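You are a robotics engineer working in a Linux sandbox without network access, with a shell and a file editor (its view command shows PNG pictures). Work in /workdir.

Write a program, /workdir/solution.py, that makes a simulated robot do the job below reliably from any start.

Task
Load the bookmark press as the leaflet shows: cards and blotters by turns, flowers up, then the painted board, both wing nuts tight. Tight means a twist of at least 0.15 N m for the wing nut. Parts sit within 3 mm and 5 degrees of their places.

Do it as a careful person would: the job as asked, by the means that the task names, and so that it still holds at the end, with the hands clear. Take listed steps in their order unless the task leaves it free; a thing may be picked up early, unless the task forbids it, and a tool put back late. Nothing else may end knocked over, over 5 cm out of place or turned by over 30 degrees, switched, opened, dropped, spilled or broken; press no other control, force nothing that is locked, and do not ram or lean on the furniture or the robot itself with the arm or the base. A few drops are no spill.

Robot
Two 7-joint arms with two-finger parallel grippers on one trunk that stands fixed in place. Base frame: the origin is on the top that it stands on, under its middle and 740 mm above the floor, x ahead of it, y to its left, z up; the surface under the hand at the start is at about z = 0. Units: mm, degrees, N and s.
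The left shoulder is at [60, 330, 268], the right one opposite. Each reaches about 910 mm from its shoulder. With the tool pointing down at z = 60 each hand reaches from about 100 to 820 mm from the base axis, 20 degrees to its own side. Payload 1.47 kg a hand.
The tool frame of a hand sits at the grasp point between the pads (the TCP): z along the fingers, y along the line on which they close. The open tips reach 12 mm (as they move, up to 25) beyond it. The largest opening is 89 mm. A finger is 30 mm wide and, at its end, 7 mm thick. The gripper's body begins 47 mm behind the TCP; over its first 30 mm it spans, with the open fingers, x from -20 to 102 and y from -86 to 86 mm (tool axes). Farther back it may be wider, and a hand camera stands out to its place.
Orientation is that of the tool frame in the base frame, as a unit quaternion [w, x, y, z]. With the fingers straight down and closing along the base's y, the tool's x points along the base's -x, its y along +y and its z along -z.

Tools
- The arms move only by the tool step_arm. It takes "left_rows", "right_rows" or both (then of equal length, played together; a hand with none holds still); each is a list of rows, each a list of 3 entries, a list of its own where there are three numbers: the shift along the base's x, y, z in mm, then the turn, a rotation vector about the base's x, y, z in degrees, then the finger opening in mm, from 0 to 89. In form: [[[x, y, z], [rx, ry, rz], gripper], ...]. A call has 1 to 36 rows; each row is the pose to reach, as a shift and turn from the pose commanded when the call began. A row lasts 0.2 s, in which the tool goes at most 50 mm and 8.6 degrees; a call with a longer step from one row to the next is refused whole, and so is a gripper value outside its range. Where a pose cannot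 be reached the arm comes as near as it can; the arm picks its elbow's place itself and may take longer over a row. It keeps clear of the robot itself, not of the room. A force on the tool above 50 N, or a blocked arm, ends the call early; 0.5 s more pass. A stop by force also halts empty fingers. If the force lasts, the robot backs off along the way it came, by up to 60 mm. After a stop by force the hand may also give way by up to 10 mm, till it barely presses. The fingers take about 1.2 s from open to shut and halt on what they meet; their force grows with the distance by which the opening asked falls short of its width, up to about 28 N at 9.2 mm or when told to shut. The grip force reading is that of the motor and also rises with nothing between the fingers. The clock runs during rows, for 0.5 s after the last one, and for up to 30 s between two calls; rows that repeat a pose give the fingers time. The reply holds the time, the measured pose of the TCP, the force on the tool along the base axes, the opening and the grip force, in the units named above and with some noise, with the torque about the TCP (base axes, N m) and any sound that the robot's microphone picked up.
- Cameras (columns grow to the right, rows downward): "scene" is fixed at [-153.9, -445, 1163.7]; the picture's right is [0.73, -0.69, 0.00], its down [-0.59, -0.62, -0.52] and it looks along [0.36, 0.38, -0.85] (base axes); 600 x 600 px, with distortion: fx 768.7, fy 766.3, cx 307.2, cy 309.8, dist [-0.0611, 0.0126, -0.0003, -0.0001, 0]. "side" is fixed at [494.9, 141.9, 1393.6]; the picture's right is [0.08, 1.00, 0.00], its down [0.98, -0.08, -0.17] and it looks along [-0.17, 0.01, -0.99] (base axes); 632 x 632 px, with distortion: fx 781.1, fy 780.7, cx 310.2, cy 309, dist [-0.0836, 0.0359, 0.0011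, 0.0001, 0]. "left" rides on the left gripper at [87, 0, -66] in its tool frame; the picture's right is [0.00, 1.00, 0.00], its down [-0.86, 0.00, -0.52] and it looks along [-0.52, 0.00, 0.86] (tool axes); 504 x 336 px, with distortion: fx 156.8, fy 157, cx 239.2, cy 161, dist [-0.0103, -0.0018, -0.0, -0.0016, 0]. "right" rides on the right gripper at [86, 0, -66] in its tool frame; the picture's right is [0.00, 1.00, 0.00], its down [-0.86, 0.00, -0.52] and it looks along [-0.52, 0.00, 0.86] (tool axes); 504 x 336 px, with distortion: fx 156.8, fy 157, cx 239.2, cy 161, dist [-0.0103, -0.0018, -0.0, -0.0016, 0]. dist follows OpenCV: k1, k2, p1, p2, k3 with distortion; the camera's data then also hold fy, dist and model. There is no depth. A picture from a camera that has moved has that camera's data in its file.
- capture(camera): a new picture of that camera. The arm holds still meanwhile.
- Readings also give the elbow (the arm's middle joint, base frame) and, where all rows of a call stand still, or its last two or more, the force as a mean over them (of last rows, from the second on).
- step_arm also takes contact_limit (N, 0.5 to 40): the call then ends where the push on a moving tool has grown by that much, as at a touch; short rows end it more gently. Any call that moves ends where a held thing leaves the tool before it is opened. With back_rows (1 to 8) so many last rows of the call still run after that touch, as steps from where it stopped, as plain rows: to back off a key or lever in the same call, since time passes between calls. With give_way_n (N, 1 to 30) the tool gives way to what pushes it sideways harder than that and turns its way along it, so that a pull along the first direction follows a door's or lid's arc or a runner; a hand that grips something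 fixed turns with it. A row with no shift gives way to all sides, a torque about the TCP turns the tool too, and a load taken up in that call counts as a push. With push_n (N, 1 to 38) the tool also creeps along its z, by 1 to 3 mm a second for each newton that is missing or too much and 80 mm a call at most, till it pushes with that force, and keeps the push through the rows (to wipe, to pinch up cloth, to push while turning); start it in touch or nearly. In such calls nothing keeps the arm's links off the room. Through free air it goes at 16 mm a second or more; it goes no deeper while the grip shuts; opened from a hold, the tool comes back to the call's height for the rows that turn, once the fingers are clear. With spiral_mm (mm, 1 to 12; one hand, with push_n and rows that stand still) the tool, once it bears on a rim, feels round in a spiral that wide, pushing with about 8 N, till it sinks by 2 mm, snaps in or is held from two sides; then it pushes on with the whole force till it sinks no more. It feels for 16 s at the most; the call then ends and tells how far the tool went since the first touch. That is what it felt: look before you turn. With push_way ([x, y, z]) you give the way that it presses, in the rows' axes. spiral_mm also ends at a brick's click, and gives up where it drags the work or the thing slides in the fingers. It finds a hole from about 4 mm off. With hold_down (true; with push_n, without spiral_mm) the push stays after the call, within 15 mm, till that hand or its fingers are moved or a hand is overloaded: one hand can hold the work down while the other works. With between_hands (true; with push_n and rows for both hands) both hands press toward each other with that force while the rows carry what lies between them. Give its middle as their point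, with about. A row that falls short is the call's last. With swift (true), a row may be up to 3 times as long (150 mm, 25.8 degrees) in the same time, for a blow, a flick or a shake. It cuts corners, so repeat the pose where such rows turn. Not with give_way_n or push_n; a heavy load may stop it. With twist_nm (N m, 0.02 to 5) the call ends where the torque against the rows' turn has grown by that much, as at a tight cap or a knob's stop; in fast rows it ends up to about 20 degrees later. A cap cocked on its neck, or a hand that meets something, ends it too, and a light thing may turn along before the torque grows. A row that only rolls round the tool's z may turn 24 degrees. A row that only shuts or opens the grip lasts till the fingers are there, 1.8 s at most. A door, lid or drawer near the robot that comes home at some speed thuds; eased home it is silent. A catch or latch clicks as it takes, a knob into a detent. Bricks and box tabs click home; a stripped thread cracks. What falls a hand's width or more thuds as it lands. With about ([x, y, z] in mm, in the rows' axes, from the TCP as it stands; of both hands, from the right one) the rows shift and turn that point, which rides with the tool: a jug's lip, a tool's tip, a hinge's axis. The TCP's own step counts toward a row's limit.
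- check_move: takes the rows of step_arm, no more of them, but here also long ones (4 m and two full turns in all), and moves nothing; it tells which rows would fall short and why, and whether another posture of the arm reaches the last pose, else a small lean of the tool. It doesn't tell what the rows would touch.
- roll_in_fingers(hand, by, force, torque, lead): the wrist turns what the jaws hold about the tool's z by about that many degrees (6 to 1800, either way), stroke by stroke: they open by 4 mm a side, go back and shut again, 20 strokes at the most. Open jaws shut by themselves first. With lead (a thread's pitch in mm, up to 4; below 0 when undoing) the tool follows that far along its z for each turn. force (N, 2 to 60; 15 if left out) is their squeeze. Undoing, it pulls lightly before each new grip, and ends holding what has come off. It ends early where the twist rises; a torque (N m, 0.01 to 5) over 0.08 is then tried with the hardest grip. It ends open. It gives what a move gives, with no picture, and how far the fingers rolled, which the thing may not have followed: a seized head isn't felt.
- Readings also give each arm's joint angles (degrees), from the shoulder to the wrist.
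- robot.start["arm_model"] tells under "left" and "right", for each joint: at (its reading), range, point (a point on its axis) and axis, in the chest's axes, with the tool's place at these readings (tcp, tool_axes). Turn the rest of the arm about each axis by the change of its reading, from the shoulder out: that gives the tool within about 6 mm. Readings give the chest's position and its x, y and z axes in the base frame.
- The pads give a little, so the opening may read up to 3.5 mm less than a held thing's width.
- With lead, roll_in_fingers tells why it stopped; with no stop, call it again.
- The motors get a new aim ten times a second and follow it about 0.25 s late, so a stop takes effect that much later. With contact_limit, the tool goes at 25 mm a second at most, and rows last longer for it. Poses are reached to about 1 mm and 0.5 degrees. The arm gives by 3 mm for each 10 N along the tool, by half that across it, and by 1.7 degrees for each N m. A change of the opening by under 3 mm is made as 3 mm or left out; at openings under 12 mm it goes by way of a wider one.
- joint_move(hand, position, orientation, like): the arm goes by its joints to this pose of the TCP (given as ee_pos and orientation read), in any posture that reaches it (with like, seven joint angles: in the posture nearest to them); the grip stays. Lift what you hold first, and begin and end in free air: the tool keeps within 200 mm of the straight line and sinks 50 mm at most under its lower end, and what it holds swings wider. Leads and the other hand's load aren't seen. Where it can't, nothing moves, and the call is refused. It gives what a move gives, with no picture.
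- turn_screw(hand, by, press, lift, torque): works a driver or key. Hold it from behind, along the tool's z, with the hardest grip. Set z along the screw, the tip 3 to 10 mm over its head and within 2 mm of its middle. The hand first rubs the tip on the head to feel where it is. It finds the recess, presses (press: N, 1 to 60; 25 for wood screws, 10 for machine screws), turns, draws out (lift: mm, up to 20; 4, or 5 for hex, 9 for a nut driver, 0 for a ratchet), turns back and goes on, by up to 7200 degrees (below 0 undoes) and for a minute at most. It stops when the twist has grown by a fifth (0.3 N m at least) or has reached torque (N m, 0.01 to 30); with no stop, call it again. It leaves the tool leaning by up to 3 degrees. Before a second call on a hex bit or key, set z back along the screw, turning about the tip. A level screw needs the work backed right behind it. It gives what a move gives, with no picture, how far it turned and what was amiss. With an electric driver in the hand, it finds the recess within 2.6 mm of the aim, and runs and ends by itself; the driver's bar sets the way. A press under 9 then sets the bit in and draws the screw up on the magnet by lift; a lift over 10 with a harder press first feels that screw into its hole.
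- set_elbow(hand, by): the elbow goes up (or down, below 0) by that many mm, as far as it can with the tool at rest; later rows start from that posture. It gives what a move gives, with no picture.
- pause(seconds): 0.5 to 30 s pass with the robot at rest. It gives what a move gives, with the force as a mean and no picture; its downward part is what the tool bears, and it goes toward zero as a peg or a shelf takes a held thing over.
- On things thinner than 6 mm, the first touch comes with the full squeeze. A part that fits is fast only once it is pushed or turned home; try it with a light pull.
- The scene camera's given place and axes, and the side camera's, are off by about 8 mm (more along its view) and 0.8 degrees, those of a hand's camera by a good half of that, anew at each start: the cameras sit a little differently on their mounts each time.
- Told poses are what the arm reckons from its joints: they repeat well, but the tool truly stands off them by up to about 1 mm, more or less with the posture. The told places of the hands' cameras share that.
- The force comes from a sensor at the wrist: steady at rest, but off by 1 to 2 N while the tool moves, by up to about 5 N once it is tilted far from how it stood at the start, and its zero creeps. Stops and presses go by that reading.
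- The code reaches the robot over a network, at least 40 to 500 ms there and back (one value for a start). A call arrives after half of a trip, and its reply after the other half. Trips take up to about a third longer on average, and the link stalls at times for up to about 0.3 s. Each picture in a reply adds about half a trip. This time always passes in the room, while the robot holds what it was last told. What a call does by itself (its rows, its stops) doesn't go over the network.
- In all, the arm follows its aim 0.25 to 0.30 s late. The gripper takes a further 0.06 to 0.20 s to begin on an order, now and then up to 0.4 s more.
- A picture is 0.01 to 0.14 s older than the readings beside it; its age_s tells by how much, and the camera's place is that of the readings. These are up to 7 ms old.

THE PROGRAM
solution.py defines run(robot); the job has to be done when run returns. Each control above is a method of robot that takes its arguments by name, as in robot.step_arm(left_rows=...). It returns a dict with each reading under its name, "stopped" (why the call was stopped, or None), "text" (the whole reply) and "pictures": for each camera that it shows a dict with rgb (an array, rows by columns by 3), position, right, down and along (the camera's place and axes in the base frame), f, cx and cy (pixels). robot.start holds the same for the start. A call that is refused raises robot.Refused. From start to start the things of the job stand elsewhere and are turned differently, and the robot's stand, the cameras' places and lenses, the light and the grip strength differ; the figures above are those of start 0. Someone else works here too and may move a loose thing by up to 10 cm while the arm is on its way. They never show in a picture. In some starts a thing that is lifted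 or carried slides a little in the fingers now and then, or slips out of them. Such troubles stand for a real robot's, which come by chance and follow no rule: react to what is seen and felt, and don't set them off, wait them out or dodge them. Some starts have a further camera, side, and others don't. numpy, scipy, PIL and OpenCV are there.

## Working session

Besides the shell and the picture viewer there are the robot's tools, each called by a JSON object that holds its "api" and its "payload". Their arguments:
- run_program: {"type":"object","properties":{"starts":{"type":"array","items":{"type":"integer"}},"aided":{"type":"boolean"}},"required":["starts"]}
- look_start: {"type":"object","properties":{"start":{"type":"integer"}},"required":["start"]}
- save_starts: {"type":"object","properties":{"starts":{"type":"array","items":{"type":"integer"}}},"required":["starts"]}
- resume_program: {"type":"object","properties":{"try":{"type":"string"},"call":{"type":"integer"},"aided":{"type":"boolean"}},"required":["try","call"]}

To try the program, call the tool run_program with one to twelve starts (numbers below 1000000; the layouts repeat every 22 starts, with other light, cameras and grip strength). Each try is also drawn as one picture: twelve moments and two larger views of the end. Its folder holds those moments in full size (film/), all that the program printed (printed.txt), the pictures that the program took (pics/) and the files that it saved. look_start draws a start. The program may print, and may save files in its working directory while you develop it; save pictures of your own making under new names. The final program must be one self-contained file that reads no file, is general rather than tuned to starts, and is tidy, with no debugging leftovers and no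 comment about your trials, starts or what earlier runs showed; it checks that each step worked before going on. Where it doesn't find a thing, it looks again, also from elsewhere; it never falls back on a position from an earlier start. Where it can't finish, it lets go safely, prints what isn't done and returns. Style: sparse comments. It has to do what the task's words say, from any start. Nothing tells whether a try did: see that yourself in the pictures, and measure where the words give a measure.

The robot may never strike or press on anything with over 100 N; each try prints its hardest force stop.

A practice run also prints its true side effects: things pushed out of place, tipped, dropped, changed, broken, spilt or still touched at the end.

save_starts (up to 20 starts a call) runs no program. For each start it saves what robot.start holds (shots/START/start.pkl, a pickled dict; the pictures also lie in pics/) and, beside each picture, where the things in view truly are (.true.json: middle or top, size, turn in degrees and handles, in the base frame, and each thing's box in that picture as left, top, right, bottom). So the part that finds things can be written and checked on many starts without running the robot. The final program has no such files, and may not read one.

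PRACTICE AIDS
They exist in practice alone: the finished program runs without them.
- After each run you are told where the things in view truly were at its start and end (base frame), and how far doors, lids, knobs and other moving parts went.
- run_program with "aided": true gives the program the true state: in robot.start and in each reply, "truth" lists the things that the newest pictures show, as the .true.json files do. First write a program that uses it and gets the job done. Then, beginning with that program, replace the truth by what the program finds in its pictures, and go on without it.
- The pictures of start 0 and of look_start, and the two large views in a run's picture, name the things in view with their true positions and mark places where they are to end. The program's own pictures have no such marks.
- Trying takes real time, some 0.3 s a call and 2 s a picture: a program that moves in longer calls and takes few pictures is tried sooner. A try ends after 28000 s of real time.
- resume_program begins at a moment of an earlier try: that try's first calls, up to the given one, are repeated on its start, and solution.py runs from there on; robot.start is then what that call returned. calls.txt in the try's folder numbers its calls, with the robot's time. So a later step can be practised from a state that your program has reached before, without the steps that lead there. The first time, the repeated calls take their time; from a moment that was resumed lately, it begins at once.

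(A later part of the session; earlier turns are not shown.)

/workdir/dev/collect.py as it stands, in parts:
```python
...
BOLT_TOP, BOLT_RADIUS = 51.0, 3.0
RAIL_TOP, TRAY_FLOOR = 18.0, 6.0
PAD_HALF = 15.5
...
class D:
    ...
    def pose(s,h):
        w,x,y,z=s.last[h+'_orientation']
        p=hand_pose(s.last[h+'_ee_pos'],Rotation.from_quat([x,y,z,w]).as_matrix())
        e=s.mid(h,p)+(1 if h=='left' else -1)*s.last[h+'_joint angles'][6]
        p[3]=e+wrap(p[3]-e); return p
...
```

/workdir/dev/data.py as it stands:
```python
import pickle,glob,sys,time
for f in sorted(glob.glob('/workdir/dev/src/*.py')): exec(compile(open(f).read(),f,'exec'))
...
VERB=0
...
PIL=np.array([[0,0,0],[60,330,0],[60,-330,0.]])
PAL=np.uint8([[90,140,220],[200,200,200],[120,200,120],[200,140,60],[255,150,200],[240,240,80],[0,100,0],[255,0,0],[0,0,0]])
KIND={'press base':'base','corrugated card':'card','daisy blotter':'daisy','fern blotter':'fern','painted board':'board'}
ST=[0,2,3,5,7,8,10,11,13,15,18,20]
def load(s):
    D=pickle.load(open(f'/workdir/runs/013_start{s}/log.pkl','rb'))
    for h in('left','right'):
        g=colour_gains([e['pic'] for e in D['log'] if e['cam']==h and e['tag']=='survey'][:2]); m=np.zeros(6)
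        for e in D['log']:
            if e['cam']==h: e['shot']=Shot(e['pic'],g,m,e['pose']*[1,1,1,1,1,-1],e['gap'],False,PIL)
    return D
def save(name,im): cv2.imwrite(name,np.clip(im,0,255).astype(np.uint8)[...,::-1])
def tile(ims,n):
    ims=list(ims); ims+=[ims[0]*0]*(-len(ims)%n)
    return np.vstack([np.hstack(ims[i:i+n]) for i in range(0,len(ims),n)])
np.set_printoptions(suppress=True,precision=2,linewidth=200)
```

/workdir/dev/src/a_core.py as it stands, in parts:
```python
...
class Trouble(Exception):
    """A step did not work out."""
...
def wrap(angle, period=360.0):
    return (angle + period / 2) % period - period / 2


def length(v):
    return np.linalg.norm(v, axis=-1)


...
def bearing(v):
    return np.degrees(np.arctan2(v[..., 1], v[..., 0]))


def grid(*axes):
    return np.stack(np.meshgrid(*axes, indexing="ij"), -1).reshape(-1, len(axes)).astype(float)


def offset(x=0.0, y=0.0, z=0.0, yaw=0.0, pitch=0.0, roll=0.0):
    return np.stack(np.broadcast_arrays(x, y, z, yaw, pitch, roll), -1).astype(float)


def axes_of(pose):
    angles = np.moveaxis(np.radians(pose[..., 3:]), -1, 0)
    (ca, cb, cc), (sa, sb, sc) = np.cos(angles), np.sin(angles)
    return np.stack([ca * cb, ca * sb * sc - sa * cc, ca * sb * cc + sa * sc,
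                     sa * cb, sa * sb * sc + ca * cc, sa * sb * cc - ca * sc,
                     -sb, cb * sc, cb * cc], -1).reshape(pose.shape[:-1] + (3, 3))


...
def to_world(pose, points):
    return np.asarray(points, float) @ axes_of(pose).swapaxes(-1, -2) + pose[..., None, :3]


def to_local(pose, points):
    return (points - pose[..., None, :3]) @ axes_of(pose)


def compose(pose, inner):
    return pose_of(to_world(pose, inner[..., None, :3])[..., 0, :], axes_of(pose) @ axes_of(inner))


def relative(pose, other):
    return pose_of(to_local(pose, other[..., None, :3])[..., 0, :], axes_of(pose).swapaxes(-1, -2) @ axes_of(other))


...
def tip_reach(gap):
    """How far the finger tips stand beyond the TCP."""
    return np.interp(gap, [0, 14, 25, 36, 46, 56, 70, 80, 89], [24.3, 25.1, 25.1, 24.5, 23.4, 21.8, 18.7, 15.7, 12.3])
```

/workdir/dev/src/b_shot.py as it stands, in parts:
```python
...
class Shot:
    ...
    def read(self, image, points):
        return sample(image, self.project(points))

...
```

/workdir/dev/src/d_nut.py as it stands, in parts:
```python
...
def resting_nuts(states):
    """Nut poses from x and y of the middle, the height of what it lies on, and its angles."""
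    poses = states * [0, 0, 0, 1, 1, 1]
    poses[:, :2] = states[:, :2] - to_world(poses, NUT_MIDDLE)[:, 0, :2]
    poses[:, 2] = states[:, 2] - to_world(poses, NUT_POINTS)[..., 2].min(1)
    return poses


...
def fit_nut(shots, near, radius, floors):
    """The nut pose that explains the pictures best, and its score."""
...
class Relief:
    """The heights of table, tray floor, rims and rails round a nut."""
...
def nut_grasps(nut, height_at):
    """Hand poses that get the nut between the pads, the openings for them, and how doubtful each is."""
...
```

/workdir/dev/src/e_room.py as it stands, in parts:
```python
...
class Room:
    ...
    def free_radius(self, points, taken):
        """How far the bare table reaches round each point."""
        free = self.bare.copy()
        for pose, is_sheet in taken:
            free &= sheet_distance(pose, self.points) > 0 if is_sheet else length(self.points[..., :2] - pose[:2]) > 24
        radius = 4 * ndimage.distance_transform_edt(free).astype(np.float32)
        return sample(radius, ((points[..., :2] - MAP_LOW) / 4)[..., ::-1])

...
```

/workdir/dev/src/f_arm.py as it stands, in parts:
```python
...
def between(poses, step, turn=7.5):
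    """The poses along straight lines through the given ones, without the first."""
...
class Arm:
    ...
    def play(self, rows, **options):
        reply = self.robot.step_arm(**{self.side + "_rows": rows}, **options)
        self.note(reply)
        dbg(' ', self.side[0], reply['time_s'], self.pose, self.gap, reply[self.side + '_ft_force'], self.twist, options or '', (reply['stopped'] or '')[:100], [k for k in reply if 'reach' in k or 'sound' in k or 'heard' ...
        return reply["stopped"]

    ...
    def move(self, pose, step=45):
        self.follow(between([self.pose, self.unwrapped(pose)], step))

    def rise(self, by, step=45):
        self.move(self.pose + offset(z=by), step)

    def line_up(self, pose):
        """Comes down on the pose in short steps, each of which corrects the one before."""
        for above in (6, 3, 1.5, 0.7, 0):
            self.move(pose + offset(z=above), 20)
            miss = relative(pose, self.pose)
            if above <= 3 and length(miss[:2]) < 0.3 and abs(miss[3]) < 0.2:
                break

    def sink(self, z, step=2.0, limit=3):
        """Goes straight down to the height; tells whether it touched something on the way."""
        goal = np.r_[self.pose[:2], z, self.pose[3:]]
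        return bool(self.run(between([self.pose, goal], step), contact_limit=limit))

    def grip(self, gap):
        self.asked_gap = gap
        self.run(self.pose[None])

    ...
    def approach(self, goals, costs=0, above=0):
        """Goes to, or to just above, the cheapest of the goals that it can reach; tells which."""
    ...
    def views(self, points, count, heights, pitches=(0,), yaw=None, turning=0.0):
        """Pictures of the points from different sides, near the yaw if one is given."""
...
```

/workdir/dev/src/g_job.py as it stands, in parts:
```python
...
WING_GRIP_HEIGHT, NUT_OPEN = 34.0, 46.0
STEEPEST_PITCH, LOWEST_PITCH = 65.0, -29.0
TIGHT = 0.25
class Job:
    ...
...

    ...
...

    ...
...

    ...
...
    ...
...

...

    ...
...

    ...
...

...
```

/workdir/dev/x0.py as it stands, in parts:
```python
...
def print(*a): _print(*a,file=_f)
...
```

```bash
        self.random = np.random.default_rng(0)

    @property
    def stack_top(self):
        return sum(THICKNESS[kind] for kind in self.stack)

    def steps(self):
        yield "finding the press and making room for the hands", self.ready_press
        yield "taking the painted board off the blotters", self.clear_blotters
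        for number, kind in enumerate(ORDER, 1):
            yield f"layer {number} ({kind})", lambda number=number: self.load_layer(number)
        for name, end in (("first", -1), ("second", 1)):
            yield f"the {name} wing nut", lambda end=end: self.fasten(end)

    def persist(self, step, tries=6):
        for left in reversed(range(tries)):
            try:
                self.let_go()
                if self.stale:
                    self.survey()
                return step()
            except Trouble as trouble:
                dbg('TROUBLE', trouble)
                if not left:
                    raise
                print(f"Looking again: {trouble}.")
                self.stale = True

    def let_go(self):
        """Puts down whatever a hand still holds."""
        for arm in self.arms:
            if arm.load and self.holds(arm):
                if arm.load == "nut":
                    arm.approach(self.nut_spots(arm, np.arange(0, 360, 45)) + offset(z=70))
                    arm.sink(20)
                else:
                    self.set_aside(arm, offset(z=TIP_DEPTH[arm.load] - tip_reach(SHEET_HOLD)))
            if arm.load or arm.asked_gap < NUT_OPEN:
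                self.release(arm, max(NUT_OPEN, arm.gap + 12))

    @staticmethod
    def holds(arm):
        return arm.gap > 1.5 if arm.load == "nut" else abs(arm.gap - SHEET_HOLD) < 2.5

    @staticmethod
    def release(arm, gap):
        arm.load = None
        arm.grip(gap)
        arm.rise(30, 15)

    # ------------------------------------------------------------ finding things

    def survey(self):
        """Looks over the whole table, each time from other places."""
        shots = []
        for arm in sorted(self.arms, key=lambda arm: -length(arm.pose[:3] - arm.rest[:3])):
            arm.park()
            arm.grip(WIDE_OPEN)
            own = []
            for x, y, z in SURVEY:
                shifts = self.random.uniform(-1, 1, (12, 6)) * [25, 25, 15, 12, 5, 0]
                arm.approach(offset(x, arm.sign * y, z, arm.sign * -95, 22) + shifts, np.arange(12) / 20)
                own.append(arm.shoot())
            if not self.surveys:
                arm.gains[:] = colour_gains(own[1:])
            shots += own
        self.surveys += 1
        self.room.learn(shots)
        spotted = {kind: [pose for pose in spot_sheets(shots, kind, top, MAP_LOW, MAP_HIGH, 7) if self.room.on_table(pose)]
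                   for kind, top in (("base", 14), ("card", 22), ("daisy", 20), ("fern", 20), ("board", 28))}
        self.find_press(spotted[self.stack[-1]])
        self.sheets = {kind: [pose for pose in spotted[kind] if sheet_distance(self.room.press, pose[None, :3]) > -15]
                       for kind in ORDER[len(self.stack) - 1:]}
        points = cells(MAP_LOW, MAP_HIGH, 2, 7)
        allowed = self.room.on_table(points)
        for pose in sum(self.sheets.values(), [self.room.press]):
            allowed &= sheet_distance(pose, points) > 8
        self.nuts = spot_nuts(shots, points, allowed, 8)
        self.stale = False
        dbg('survey', self.sheets)

    def handiest(self, place):
        """The arms, the one with more freedom above the place first."""
        around = offset(*place[:2], 80, np.arange(0, 360, 30))
        return sorted(self.arms, key=lambda arm: np.minimum(arm.strain(around), 1.5).sum()
                      + length(place[:2] - arm.links.shoulder[:2]) / 100)

    def find_press(self, candidates):
        known = self.room.press
        if known is not None:
            candidates = sorted(candidates, key=lambda pose: length(pose[:2] - known[:2]))
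        for pose in candidates[:4]:
            self.note_press(pose)
            try:
                return self.measure_press(self.handiest(pose)[0])
            except Trouble:
                self.room.press = known
        raise Trouble("the press is not to be seen")

    def note_press(self, pose):
        yaw = pose[3] if self.room.press is None else self.room.press[3] + wrap(pose[3] - self.room.press[3], 180)
        self.room.press = offset(*pose[:2], self.stack_top, yaw)

    def measure_press(self, arm, yaw=None):
        """Measures where the bolts are as this arm sees them. The first time, it also measures its camera's mount."""
        kind, top = self.stack[-1], self.stack_top
        for _ in range(2):
            guess = self.room.press
            points = to_world(guess, grid([-104, -82, 0, 82, 104], [-30, 0, 30], [0]))
            if arm.calibrated:
                shots = arm.views(points, 2, (110, 130, 150), yaw=yaw)
            else:
                arm.mount[:] = 0
                shots = arm.views(points, 6, (105, 140), (0, 20), turning=1.5)
            for rough in spot_sheets(shots[-1:], kind, top, guess[:2] - 220, guess[:2] + 220, 3):
                if length(rough[:2] - guess[:2]) > 115:
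                    continue
                pose = fit_sheet(shots, kind, rough, top, FLAT, not arm.calibrated)
                if pose is None or not bolts_show(shots, kind, pose):
                    continue
                bolts, agreeing = fit_outline(shots, kind, pose, bolt_outline, BOLT_TOP - 1 - top, PLAY, (3, 2))
                dbg('press', arm.side, pose, bolts - pose, round(agreeing, 2), arm.mount, truth(arm, 'base'))
                self.note_press(bolts if agreeing > 0.3 and kind != "base" else pose)
                if length(relative(guess, self.room.press)) < 20:
                    arm.calibrated = True
                    return self.room.press
                break
        raise Trouble("the press is not as it should be")

    def sight_sheet(self, arm, kind, guess):
        shots = [arm.shoot()]
        found = spot_sheets(shots, kind, guess[2], guess[:2] - 220, guess[:2] + 220, 4)
        for rough in sorted(found, key=lambda pose: length(pose[:2] - guess[:2])):
            if kind == "base" or sheet_distance(self.room.press, rough[None, :3]) > -15:
                pose = fit_sheet(shots, kind, rough, THICKNESS[kind])
                if pose is not None:
                    return pose
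        raise Trouble(f"the {kind} is not where it was")

    # ------------------------------------------------------------ sheets

    @staticmethod
    def sheet_grasps(kind, sheet):
        """Both ways to take a sheet by its long edges, a little toward the camera's end."""
        grasps = compose(sheet[..., None, :] * [1, 1, 1, 1, 1, 0],
                         offset([-4, 4], 0, tip_reach(SHEET_HOLD) - TIP_DEPTH[kind], [0, 180]))
        grasps[..., 2] = np.maximum(grasps[..., 2], tip_reach(SHEET_HOLD) + 0.5)
        return grasps

    def arm_for(self, kind, *sheets):
        strains = [sum(arm.strain(self.sheet_grasps(kind, sheet), True).min() for sheet in sheets)
                   + length(sheets[0][:2] - arm.links.shoulder[:2]) / 1000 for arm in self.arms]
        return self.arms[np.argmin(strains)] if np.isfinite(min(strains)) else None

    def pick_sheet(self, arm, kind, sheet):
        """Returns where the sheet lay, turned as the hand is."""
        if arm is None:
            raise Trouble(f"the {kind} is out of reach")
        arm.grip(SHEET_OPEN)
        grasps = self.sheet_grasps(kind, sheet)
        arm.approach(grasps, above=CRUISE - grasps[0, 2])
        for _ in range(5):
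            sheet = self.sight_sheet(arm, kind, sheet)
            dbg('sheet', sheet, truth(arm, kind, sheet))
            grasps = self.sheet_grasps(kind, sheet)
            misses = length(relative(grasps + offset(z=45), arm.pose))
            grasp = grasps[misses.argmin()]
            if misses.min() < 8:
                break
            if length(relative(grasp, arm.pose)[[0, 1, 3]]) < 25:
                arm.move(grasp + offset(z=45))
            else:
                arm.approach(grasps, above=45)
        else:
            raise Trouble(f"the {kind} does not lie still")
        arm.move(grasp + offset(z=22), 20)
        if arm.sink(grasp[2], 4, 4) and arm.pose[2] > grasp[2] + 2:
            arm.rise(40)
            raise Trouble(f"something lies in the way of the fingers at the {kind}")
        arm.grip(SHEET_GRIP)
        arm.load = kind
        if self.holds(arm):
            arm.rise(25, 10)
        if not self.holds(arm):
            raise Trouble(f"the {kind} is not in the fingers")
        return offset(*sheet[:3], grasp[3])

    def sheet_in_hand(self, arm, guess=None):
        """The held sheet's pose in the hand's frame."""
        kind = arm.load
        if not self.holds(arm):
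            raise Trouble(f"the {kind} slipped out")
        if guess is None:
            guess = offset(4, 0, TIP_DEPTH[kind] - tip_reach(SHEET_HOLD))
        shot = arm.shoot()
        shot.holding = False
        for shift in offset([0, 10, -10, 0, 0], pitch=[0, 0, 0, 12, -12]):
            pose = fit_sheet([shot], kind, compose(arm.pose, guess + shift), THICKNESS[kind], np.array([15, 2, 5, 1, 8, 0.2]))
            if pose is not None:
                dbg('held', relative(arm.pose, pose))
                return relative(arm.pose, pose)
        raise Trouble(f"the {kind} is askew in the fingers")

    def taken(self):
        sheets = sum(self.sheets.values(), [self.room.press])
        return [(pose, True) for pose in sheets if pose is not None] + [(place, False) for place in self.nuts[:3]]

    def sheet_spots(self, kind, near):
        """Free places on the table for a sheet, and their costs."""
        x, y, yaw = grid(np.arange(160, 620, 20), np.arange(-600, 601, 20), np.arange(0, 180, 15)).T
        spots = offset(x, y, THICKNESS[kind], yaw)
        room = self.room.free_radius(to_world(spots, grid(np.arange(-80, 81, 20), [0], [0])), self.taken()).min(1)
        costs = length(spots[:, :2] - near[:2]) / 300 + 3 * np.exp((45 - room) / 15)
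        if kind != "base":
            costs += 3 * np.exp(-sheet_distance(self.room.press, spots[:, :3]) / 100)
        order = np.argsort(costs)
        order = order[room[order] > 46][:300]
        if not len(order):
            raise Trouble(f"there is no free place for the {kind}")
        return spots[order], costs[order]

    def set_aside(self, arm, held, rate=lambda spots: 0):
        kind = arm.load
        spots, costs = self.sheet_spots(kind, arm.pose)
        costs = np.tile(costs + rate(spots), 2)
        spots = np.vstack([spots, spots + offset(yaw=180)])
        hands = compose(spots, relative(held, offset()))
        k = arm.approach(hands, costs, above=25)
        if not self.holds(arm):
            raise Trouble(f"the {kind} slipped out")
        arm.sink(hands[k, 2] - 2, 3)
        self.release(arm, SHEET_OPEN)
        return spots[k]

    def bolt_strains(self, arm, press, end):
        """The strain of a clockwise half turn on a bolt, for each twelfth of a turn that it may begin at."""
        x, y, _ = np.moveaxis(to_world(press, [[end * HOLE_X, 0, 0]]), -1, 0)
        hands = offset(x, y, BOLT_TOP + WING_GRIP_HEIGHT - 8, np.arange(0, 360, 30))
        strain = arm.strain(hands)
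        return hands, np.max([np.roll(strain, k, -1) for k in range(7)], 0)

    def press_strain(self, presses):
        laying = sum(arm.strain(self.sheet_grasps("base", presses) + offset(z=20), True).min(-1) for arm in self.arms)
        return laying + sum(np.min([self.bolt_strains(arm, presses, end)[1].min(-1) for arm in self.arms], 0)
                            for end in (-1, 1))

    def ready_press(self):
        press = self.room.press
        dbg('press strain', self.press_strain(press))
        if self.press_strain(press) > 2.2:
            arm = self.arm_for("base", press)
            self.pick_sheet(arm, "base", press)
            self.room.bare |= sheet_distance(press, self.room.points) < 8
            self.room.press = None
            self.note_press(self.set_aside(arm, self.sheet_in_hand(arm), lambda spots: 2 * self.press_strain(spots)))
            arm.calibrated = arm.other.calibrated = False
        for arm in self.arms:
            if not arm.calibrated:
                self.measure_press(arm)

    def loose(self, kind):
        if not self.sheets[kind]:
            raise Trouble(f"no {kind} is to be seen")
        return self.sheets[kind][0]

    def clear_blotters(self):
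        board = self.loose("board")
        blotters = self.sheets["daisy"][:1] + self.sheets["fern"][:1]
        if len(blotters) == 2 and min(sheet_distance(b, to_world(board, PLAIN_PARTS)).min() for b in blotters) > 30:
            return
        if board[2] > RAIL_TOP and self.room.free_radius(to_world(board, grid([-80, 80], [-42, 42], [0])), []).min() == 0:
            arm = self.arm_for("board", board)
            self.pick_sheet(arm, "board", board)
            arm.rise(CRUISE - arm.pose[2])
            self.sheets["board"] = [self.set_aside(arm, self.sheet_in_hand(arm))]
            shots = arm.views(to_world(board, PLAIN_PARTS), 1, (200,), (20,))
            for kind in ("daisy", "fern"):
                self.sheets[kind] = spot_sheets(shots, kind, 20, board[:2] - 330, board[:2] + 330, 1) or self.sheets[kind]

    def load_layer(self, number):
        if len(self.stack) > number:
            return
        kind = ORDER[number - 1]
        sheet = self.loose(kind)
        arm = self.arm_for(kind, sheet, self.room.press + offset(z=15))
        if arm is None:
            giver = self.arm_for(kind, sheet)
            self.pick_sheet(giver, kind, sheet)
            arm = giver.other
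            sheet = self.set_aside(giver, self.sheet_in_hand(giver),
                                   lambda spots: 3 * arm.strain(self.sheet_grasps(kind, spots), True).min(-1))
        lay = self.pick_sheet(arm, kind, sheet)
        self.sheets[kind].pop(0)
        flips = offset(z=THICKNESS[kind] + 25, yaw=[0, 180])
        costs = arm.strain(self.room.press + flips, True) + np.abs(wrap(self.room.press[3] + flips[:, 3] - lay[3])) / 500
        if kind == "fern" and self.blotter_turn is not None:
            costs += 0.8 * (np.abs(wrap(flips[:, 3] - lay[3] - self.blotter_turn)) > 90)
        flip = flips[costs.argmin(), 3]
        if kind == "daisy":
            self.blotter_turn = flip - lay[3]
        self.thread_sheet(arm, flip)
        self.stack.append(kind)
        try:
            self.measure_press(arm)
        except Trouble:
            self.stack.pop()
            raise

    def thread_sheet(self, arm, flip):
        """Brings both holes of the held sheet over the bolts and lets it down on the stack."""
        kind, held = arm.load, None
        thickness = THICKNESS[kind]
        for attempt in range(5):
            press = self.measure_press(arm, self.room.press[3] + flip)
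            over = offset(*press[:2], BOLT_TOP + thickness + 2, press[3] + flip)
            over[:2] += self.random.normal(0, 0.6, 2) * (attempt > 1)
            arm.approach(compose(over, offset(-4, 0, 13))[None], above=25)
            held = self.sheet_in_hand(arm, held)
            hand = compose(over, relative(held * [1, 1, 1, 1, 1, 0], offset()))
            arm.line_up(hand)
            tips = to_world(hand, grid([-PAD_HALF, PAD_HALF], [0], [-tip_reach(SHEET_HOLD)]))[:, 2].min()
            lowest = hand[2] - min(tips, over[2] - thickness) + self.stack_top + 1.5
            blocked = arm.sink(max(lowest, hand[2] - 9), 1.5)
            now = self.sheet_in_hand(arm, held)
            sheet = compose(arm.pose, now)
            dbg('threaded', blocked, sheet - over, truth(arm, kind, sheet), truth(arm, 'base'))
            if to_world(sheet, grid([-HOLE_X, HOLE_X], [0], [-thickness]))[:, 2].max() < BOLT_TOP - 3:
                arm.sink(lowest, 4, 5)
                return self.release(arm, SHEET_OPEN)
            held = now
            arm.rise(25, 8)
        raise Trouble(f"the {kind} does not go over the bolts")
E
cat > dev/src/z_run.py <<'E'


def run(robot):
    job = Job(robot)
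    steps = list(job.steps())
    try:
        while steps:
            dbg('STEP', steps[0][0])
            job.persist(steps[0][1])
            steps.pop(0)
        print("The press is loaded and both wing nuts are tight.")
    except (Trouble, robot.Refused) as trouble:
        print(f"Stopped: {trouble}. Not done: {', '.join(name for name, _ in steps)}.")
    for finish in (job.let_go, job.arms[0].park, job.arms[1].park):
        try:
            finish()
        except (Trouble, robot.Refused) as trouble:
            print(f"Could not clear a hand: {trouble}.")
E
cat > dev/dbg.py <<'E'


import pickle as _pk, time as _tm, os as _os
_out=[None]; _n=[0]; _t0=_tm.time()
np.set_printoptions(suppress=True,precision=2,linewidth=250,legacy='1.25')
def dbg(*a):
    if _out[0] is None: _out[0]=open('out.txt','w',buffering=1)
    if a[0]=='STEP': a+=('real',round(_tm.time()-_t0))
    print(*[' '.join(str(x).split()) if not isinstance(x,str) else x for x in a],file=_out[0])
def keep(picture,arm):
    _n[0]+=1
    p=dict(picture); p['rgb']=cv2.imencode('.png',np.asarray(p['rgb']))[1]
    with open('shots.pkl','ab') as f: _pk.dump((p,arm.gains,arm.mount,arm.pose,arm.gap,arm.load in THICKNESS,arm.side,_T[0]),f)
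    return _n[0]-1
_T=[[]]
def truth(arm,name,near=None):
    t=[t for t in _T[0] if name in t['name'] and 'tray' not in t['name']]
    if near is not None: t.sort(key=lambda t:np.linalg.norm(np.array(t['centre'][:2])-near[:2]))
    return ('T',t[0]['centre'],t[0]['yaw'],t[0]['tilt']) if t else ''
class _Spy:
    def __init__(s,r): s.r=r; s.start=r.start; s.Refused=r.Refused
    def __getattr__(s,n):
        def f(**k):
            r=getattr(s.r,n)(**k)
            if r.get('truth'): _T[0]=r['truth']
            if n=='check_move' and 'short' in r['text']: dbg('  check',r['text'][r['text'].find('('):][:90])
            return r
        return f
_run=run
def run(robot): _run(_Spy(robot))
E
cat > dev/build.py <<'E'
import glob,sys,re
s=''.join(open(f).read() for f in sorted(glob.glob('/workdir/dev/src/*.py')))
if 'final' in sys.argv: s=''.join(l for l in s.splitlines(True) if not l.lstrip().startswith('dbg('))
else: s+=open('/workdir/dev/dbg.py').read()
for f in sys.argv[1:]:
    if f.endswith('.py'): s+=open(f).read()
compile(s,'solution.py','exec'); open('/workdir/solution.py','w').write(s); print(s.count('\n'),'lines')
E
sed -i 's/^PIL=/def dbg(*a): VERB and print(*a)\nVERB=0\ntruth=keep=lambda *a:""\nPIL=/' dev/data.py
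```

```text
(no output)
```

```bash
cd /workdir && cat > dev/src/h_nuts.py <<'E'

    # ------------------------------------------------------------ nuts

    def see_nut(self, arm, near):
        """The pose of the nut near this place, or None, and the relief round it."""
        arm.grip(WIDE_OPEN)
        shots = arm.views(np.r_[near[:2], 6] + grid([-16, 0, 16], [-16, 0, 16], [0]), 3, (70, 90, 110), (0, 20))
        relief = Relief(shots, near)
        around = relief.at(near[:2] + grid([-12, 0, 12], [-12, 0, 12]))
        floors = [z for z in (0, TRAY_FLOOR) if z in around] or [0, TRAY_FLOOR]
        nut, score = fit_nut(shots, near, 12, floors)
        dbg('nut', arm.side, near, nut, to_world(nut, NUT_MIDDLE)[0], round(score, 2), truth(arm, 'nut', near))
        return nut if score > 0.22 else None, relief

    def find_nut(self):
        while self.nuts:
            place = self.nuts.pop(0)
            nut, relief = self.see_nut(self.handiest(place)[0], place)
            if nut is not None:
                return nut, relief
        raise Trouble("no wing nut is to be seen")

    def nut_spots(self, arm, yaws):
        """A few free places where this arm can work on a nut, each with all the yaws."""
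        places = grid(np.arange(160, 600, 15), np.arange(-600, 601, 15), [0])
        room = self.room.free_radius(places, self.taken())
        places, room = places[room > 36], room[room > 36]
        strain = arm.strain(offset(places[:, :1], places[:, 1:2], WING_GRIP_HEIGHT, np.arange(0, 360, 60)))
        costs = (3 * np.minimum(strain, 1.5).mean(1) + length(places - self.room.press[:3]) / 600 + np.exp((36 - room) / 15))
        spots = []
        for k in np.argsort(costs):
            if costs[k] < costs.min() + 0.8 and all(length(places[k] - spot) > 50 for spot in spots):
                spots.append(places[k])
        if not spots:
            raise Trouble("there is no free place for the nut")
        return np.vstack([offset(*spot, yaws) for spot in spots[:12]])

    def shift_nut(self, worker, nut, relief, daring):
        """Stands a lying nut on its hub if a hand can, else lays it where the worker will be able to."""
        hands, gaps, doubt = nut_grasps(nut, relief.at)
        stands = axes_of(compose(offset(pitch=LOWEST_PITCH), relative(hands, nut)))[:, 2, 2] > 0.9
        costs = doubt + 2.0 * ~stands + daring * self.random.random(len(hands))
        few = np.argsort(costs)[:2500]
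        few = few[doubt[few] < 9]
        options = [costs[few] + arm.strain(hands[few]) + 0.5 * (arm is not worker) for arm in self.arms]
        arm = self.arms[np.argmin([option.min(initial=np.inf) for option in options])]
        k = few[arm.approach(hands[few], costs[few], above=40)]
        hand = hands[k]
        dbg('grasp', arm.side, hand, round(gaps[k]), round(doubt[k], 2), stands[k])
        arm.grip(gaps[k])
        arm.move(hand + offset(z=22), 10)
        if arm.sink(hand[2] + 4, 3) or arm.sink(hand[2] - 1.5, 1):
            arm.rise(1.5 + 0.3 * max(0, arm.push))
        arm.grip(max(0, gaps[k] - 24))
        arm.load = "nut"
        arm.rise(30, 10)
        if not self.holds(arm):
            self.release(arm, NUT_OPEN)
            return to_world(nut, NUT_MIDDLE)[0]

        spots = self.nut_spots(worker, np.arange(0, 360, 15))
        turned = offset(yaw=spots[:, 3], pitch=LOWEST_PITCH if stands[k] else hand[4])
        laid = compose(turned, relative(hand, nut))
        tips = to_world(turned, grid([-PAD_HALF, PAD_HALF], [0], [-tip_reach(arm.gap)]))
        turned[:, :2] = spots[:, :2] - to_world(laid, NUT_MIDDLE)[:, 0, :2]
        turned[:, 2] = -tips[..., 2].min(1)
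        next_yaws = bearing(axes_of(laid)[:, None, :, 2]) + [-20, 0, 20]
        costs = 0 if stands[k] else np.minimum(worker.strain(offset(spots[:, :1], spots[:, 1:2], 25, next_yaws, STEEPEST_PITCH)), 2).sum(1)
        place = arm.approach(turned, costs, above=22)
        if arm.sink(turned[place, 2] + 6, 3) or arm.sink(turned[place, 2] + 0.5, 1):
            arm.rise(0.3 * max(0, arm.push))
        self.release(arm, max(NUT_OPEN, arm.gap + 12))
        return spots[place, :3]

    def take_nut(self, arm, nut):
        """Centres a standing nut by its wing tips, then takes it by the faces of its wings."""
        yaws, turns = grid([90, 270], [-90, 90]).T
        tips = offset(*nut[:2], nut[2] + WING_GRIP_HEIGHT, nut[3] + yaws)
        faces = tips + offset(yaw=turns)
        k = arm.approach(tips, arm.strain(faces) + arm.strain((tips + faces) / 2), above=25)
        arm.grip(NUT_OPEN + 4)
        arm.sink(tips[k, 2] - 3, 4)
        arm.grip(26)
        centred = arm.pose
        if abs(arm.gap - 2 * WING[:, 0].max()) > 2.5:
            raise Trouble("the nut does not stand between the fingers")
        arm.grip(NUT_OPEN + 4)
        arm.move(np.r_[centred[:2], faces[k, 2:]] + offset(z=8))
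        arm.line_up(np.r_[centred[:2], faces[k, 2:]])
        arm.grip(0)
        arm.load = "nut"
        held = relative(arm.pose, np.r_[centred[:2], nut[2], arm.pose[3:]])
        dbg('taken', held, truth(arm, 'nut', nut))
        arm.rise(30, 10)
        return held

    @staticmethod
    def on_wings(arm):
        return abs(arm.gap - 2 * WING_HALF) < 1.5

    def stroke_starts(self, arm, end):
        return self.bolt_strains(arm, self.room.press, end)

    def start_nut(self, arm, end, held):
        """Sets the held nut on the bolt's tip."""
        hands, strains = self.stroke_starts(arm, end)
        self.measure_press(arm, hands[strains.argmin(), 3])
        hands, strains = self.stroke_starts(arm, end)
        hands[:, 2] = BOLT_TOP
        hands = compose(hands, relative(held, offset()))
        hand = hands[arm.approach(hands, 3 * strains, above=20)]
        if not self.on_wings(arm):
            raise Trouble("the nut slipped")
        self.threaded.add(end)
        arm.line_up(hand + offset(z=3))
        touched = arm.sink(hand[2] - 6, 1)
        dbg('on bolt', touched, arm.pose - hand, truth(arm, 'nut', hand))
        if not touched:
            arm.rise(30)
            raise Trouble("the nut missed the bolt")
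        return hand + offset(z=-2)

    def turn_nut(self, arm, by, push, step, **options):
        poses = between([arm.pose, arm.pose + offset(yaw=-by)], 1, step)
        rows = [[[0, 0, 0], [0, 0, yaw], 0] for yaw in np.r_[0, poses[:, 3] - arm.pose[3], -by].tolist()]
        return arm.play(rows, push_n=push, **options)

    def regrip(self, arm, start, push):
        """Lets go of the wings and takes them again half a turn back."""
        arm.play([[[0, 0, 0.35 * push + 1], [0, 0, 0], NUT_OPEN]] * 5)
        back = (start[3] - arm.pose[3] + 90) % 360 - 90
        arm.play([[[0, 0, 0], [0, 0, yaw], NUT_OPEN] for yaw in np.linspace(0, back, 10)[1:].tolist()])
        for above in (1.5, 4):
            arm.asked_gap = 16
            arm.move(start + offset(z=above))
            arm.grip(0)
            if self.on_wings(arm):
                return
        raise Trouble("the nut is not on the bolt")

    def screw_down(self, arm, start):
        """Turns the nut down by half turns, pressing so that the loose press doesn't turn along."""
        idle, strokes, seated = arm.twist, 0, False
        for _ in range(80):
            left = 180 - ((start[3] - arm.pose[3] + 90) % 360 - 90)
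            push = 5 if strokes < 2 else 10
            if left < 7:
                if seated:
                    self.turn_nut(arm, 0, push, 1)
                strokes += 1
                if strokes > 22:
                    break
                self.regrip(arm, start + offset(z=-min(6, strokes / 2)), push)
            elif not seated:
                seated = self.turn_nut(arm, left, push, 22, twist_nm=0.08)
                dbg('stroke', strokes, truth(arm, 'nut', start), truth(arm, 'board'))
            else:
                self.turn_nut(arm, min(left, 8), 32, 3)
                dbg('tighten', arm.twist - idle, truth(arm, 'nut', start), truth(arm, 'board'))
                if arm.twist - idle >= TIGHT:
                    arm.play([[[0, 0, 0], [0, 0, 0], 0]] * 8, push_n=2)
                    return self.release(arm, NUT_OPEN)
        raise Trouble("the nut does not get tight")

    def fasten(self, end):
        nut, relief = self.find_nut()
        arm = min(self.arms, key=lambda arm: self.stroke_starts(arm, end)[1].min()
                  + length(nut[:2] - arm.links.shoulder[:2]) / 1000)
        for attempt in range(8):
            place = self.shift_nut(arm, nut, relief, 0.5 * max(0, attempt - 1)) if nut[5] else nut[:3]
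            nut, relief = self.see_nut(arm, place)
            if nut is None:
                raise Trouble("the nut is not where it should be")
            if nut[5] == 0:
                return self.screw_down(arm, self.start_nut(arm, end, self.take_nut(arm, nut)))
        raise Trouble("the nut does not stand up")
E
python - <<'E'
p='/workdir/dev/src/g_job.py'; s=open(p).read()
s=s.replace('''return arm.gap > 1.5 if arm.load == "nut"''','''return arm.gap > arm.asked_gap + 1.5 if arm.load == "nut"''')
open(p,'w').write(s)
E
cat > dev/t6.py <<'E'
exec(open('dev/data.py').read())
import json
class R: pass
for s in range(22):
    r=R(); r.start=pickle.load(open(f'shots/{s}/start.pkl','rb')); j=Job(r); th={}
    for f in glob.glob(f'shots/{s}/pics/*.true.json'):
        for t in json.load(open(f))['things']: th[(t['name'],tuple(t['centre']))]=t
    T=list(th.values()); get=lambda n:[t for t in T if n in t['name'] and 'tray' not in t['name']]
    L=get('leaflet')[0]['centre']; j.room.leaflet_foot=L[0]-96;j.room.leaflet_middle=L[1];j.room.leaflet_half=220
    if L[1]<0: j.room.wall=-890
    b=get('base')[0]; j.room.press=P=offset(*b['centre'][:2],14,b['yaw'])
    o=[s,'press',[round(float(a.strain(j.sheet_grasps('base',P),True).min()),1) for a in j.arms],[[round(float(j.bolt_strains(a,P,e)[1].min()),1) for a in j.arms] for e in(-1,1)]]
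    for n in('card','daisy','fern','board'):
        o.append(n[0]+':'+''.join((lambda a:a.side[0] if a else '-')(j.arm_for(n,offset(*t['centre'],t['yaw']))) for t in get(n)))
    for t in get('nut'):
        nut=resting_nuts(offset(*t['centre'][:2],0,t['yaw'],0,113)[None])[0]; t0=time.time()
        H,G,D=nut_grasps(nut,lambda p:0*p[...,0]); few=np.argsort(D)[:2500]
        c=np.array([D[few]+a.strain(H[few]) for a in j.arms]); i,k=np.unravel_index(c.argmin(),c.shape);k=few[k]
        o.append(('lr'[i],round(float(c.min()),1),int(wrap(H[k,3]-nut[3])),int(H[k,4]),int(H[k,5]),int(G[k])))
    print(*o)
print(time.time()-t0,[a.rest_joints for a in j.arms])
st=axes_of(compose(offset(pitch=LOWEST_PITCH), relative(H, nut)))[:, 2, 2] > 0.9
for k in np.where(st)[0][np.argsort(D[st])][:8]: print(D[k].round(2),wrap(H[k,3]-nut[3]).round(),H[k,4:],to_local(H[k],to_world(nut,[[0,0,15.6]]))-[15.5,0,-24.4])
E
python dev/t6.py
```

```text
Traceback (most recent call last):
  File "/workdir/dev/t6.py", line 1, in <module>
    exec(open('dev/data.py').read())
    ~~~~^^^^^^^^^^^^^^^^^^^^^^^^^^^^
  File "<string>", line 2, in <module>
  File "/workdir/dev/src/h_nuts.py", line 4
    def see_nut(self, arm, near):
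IndentationError: unexpected indent
```

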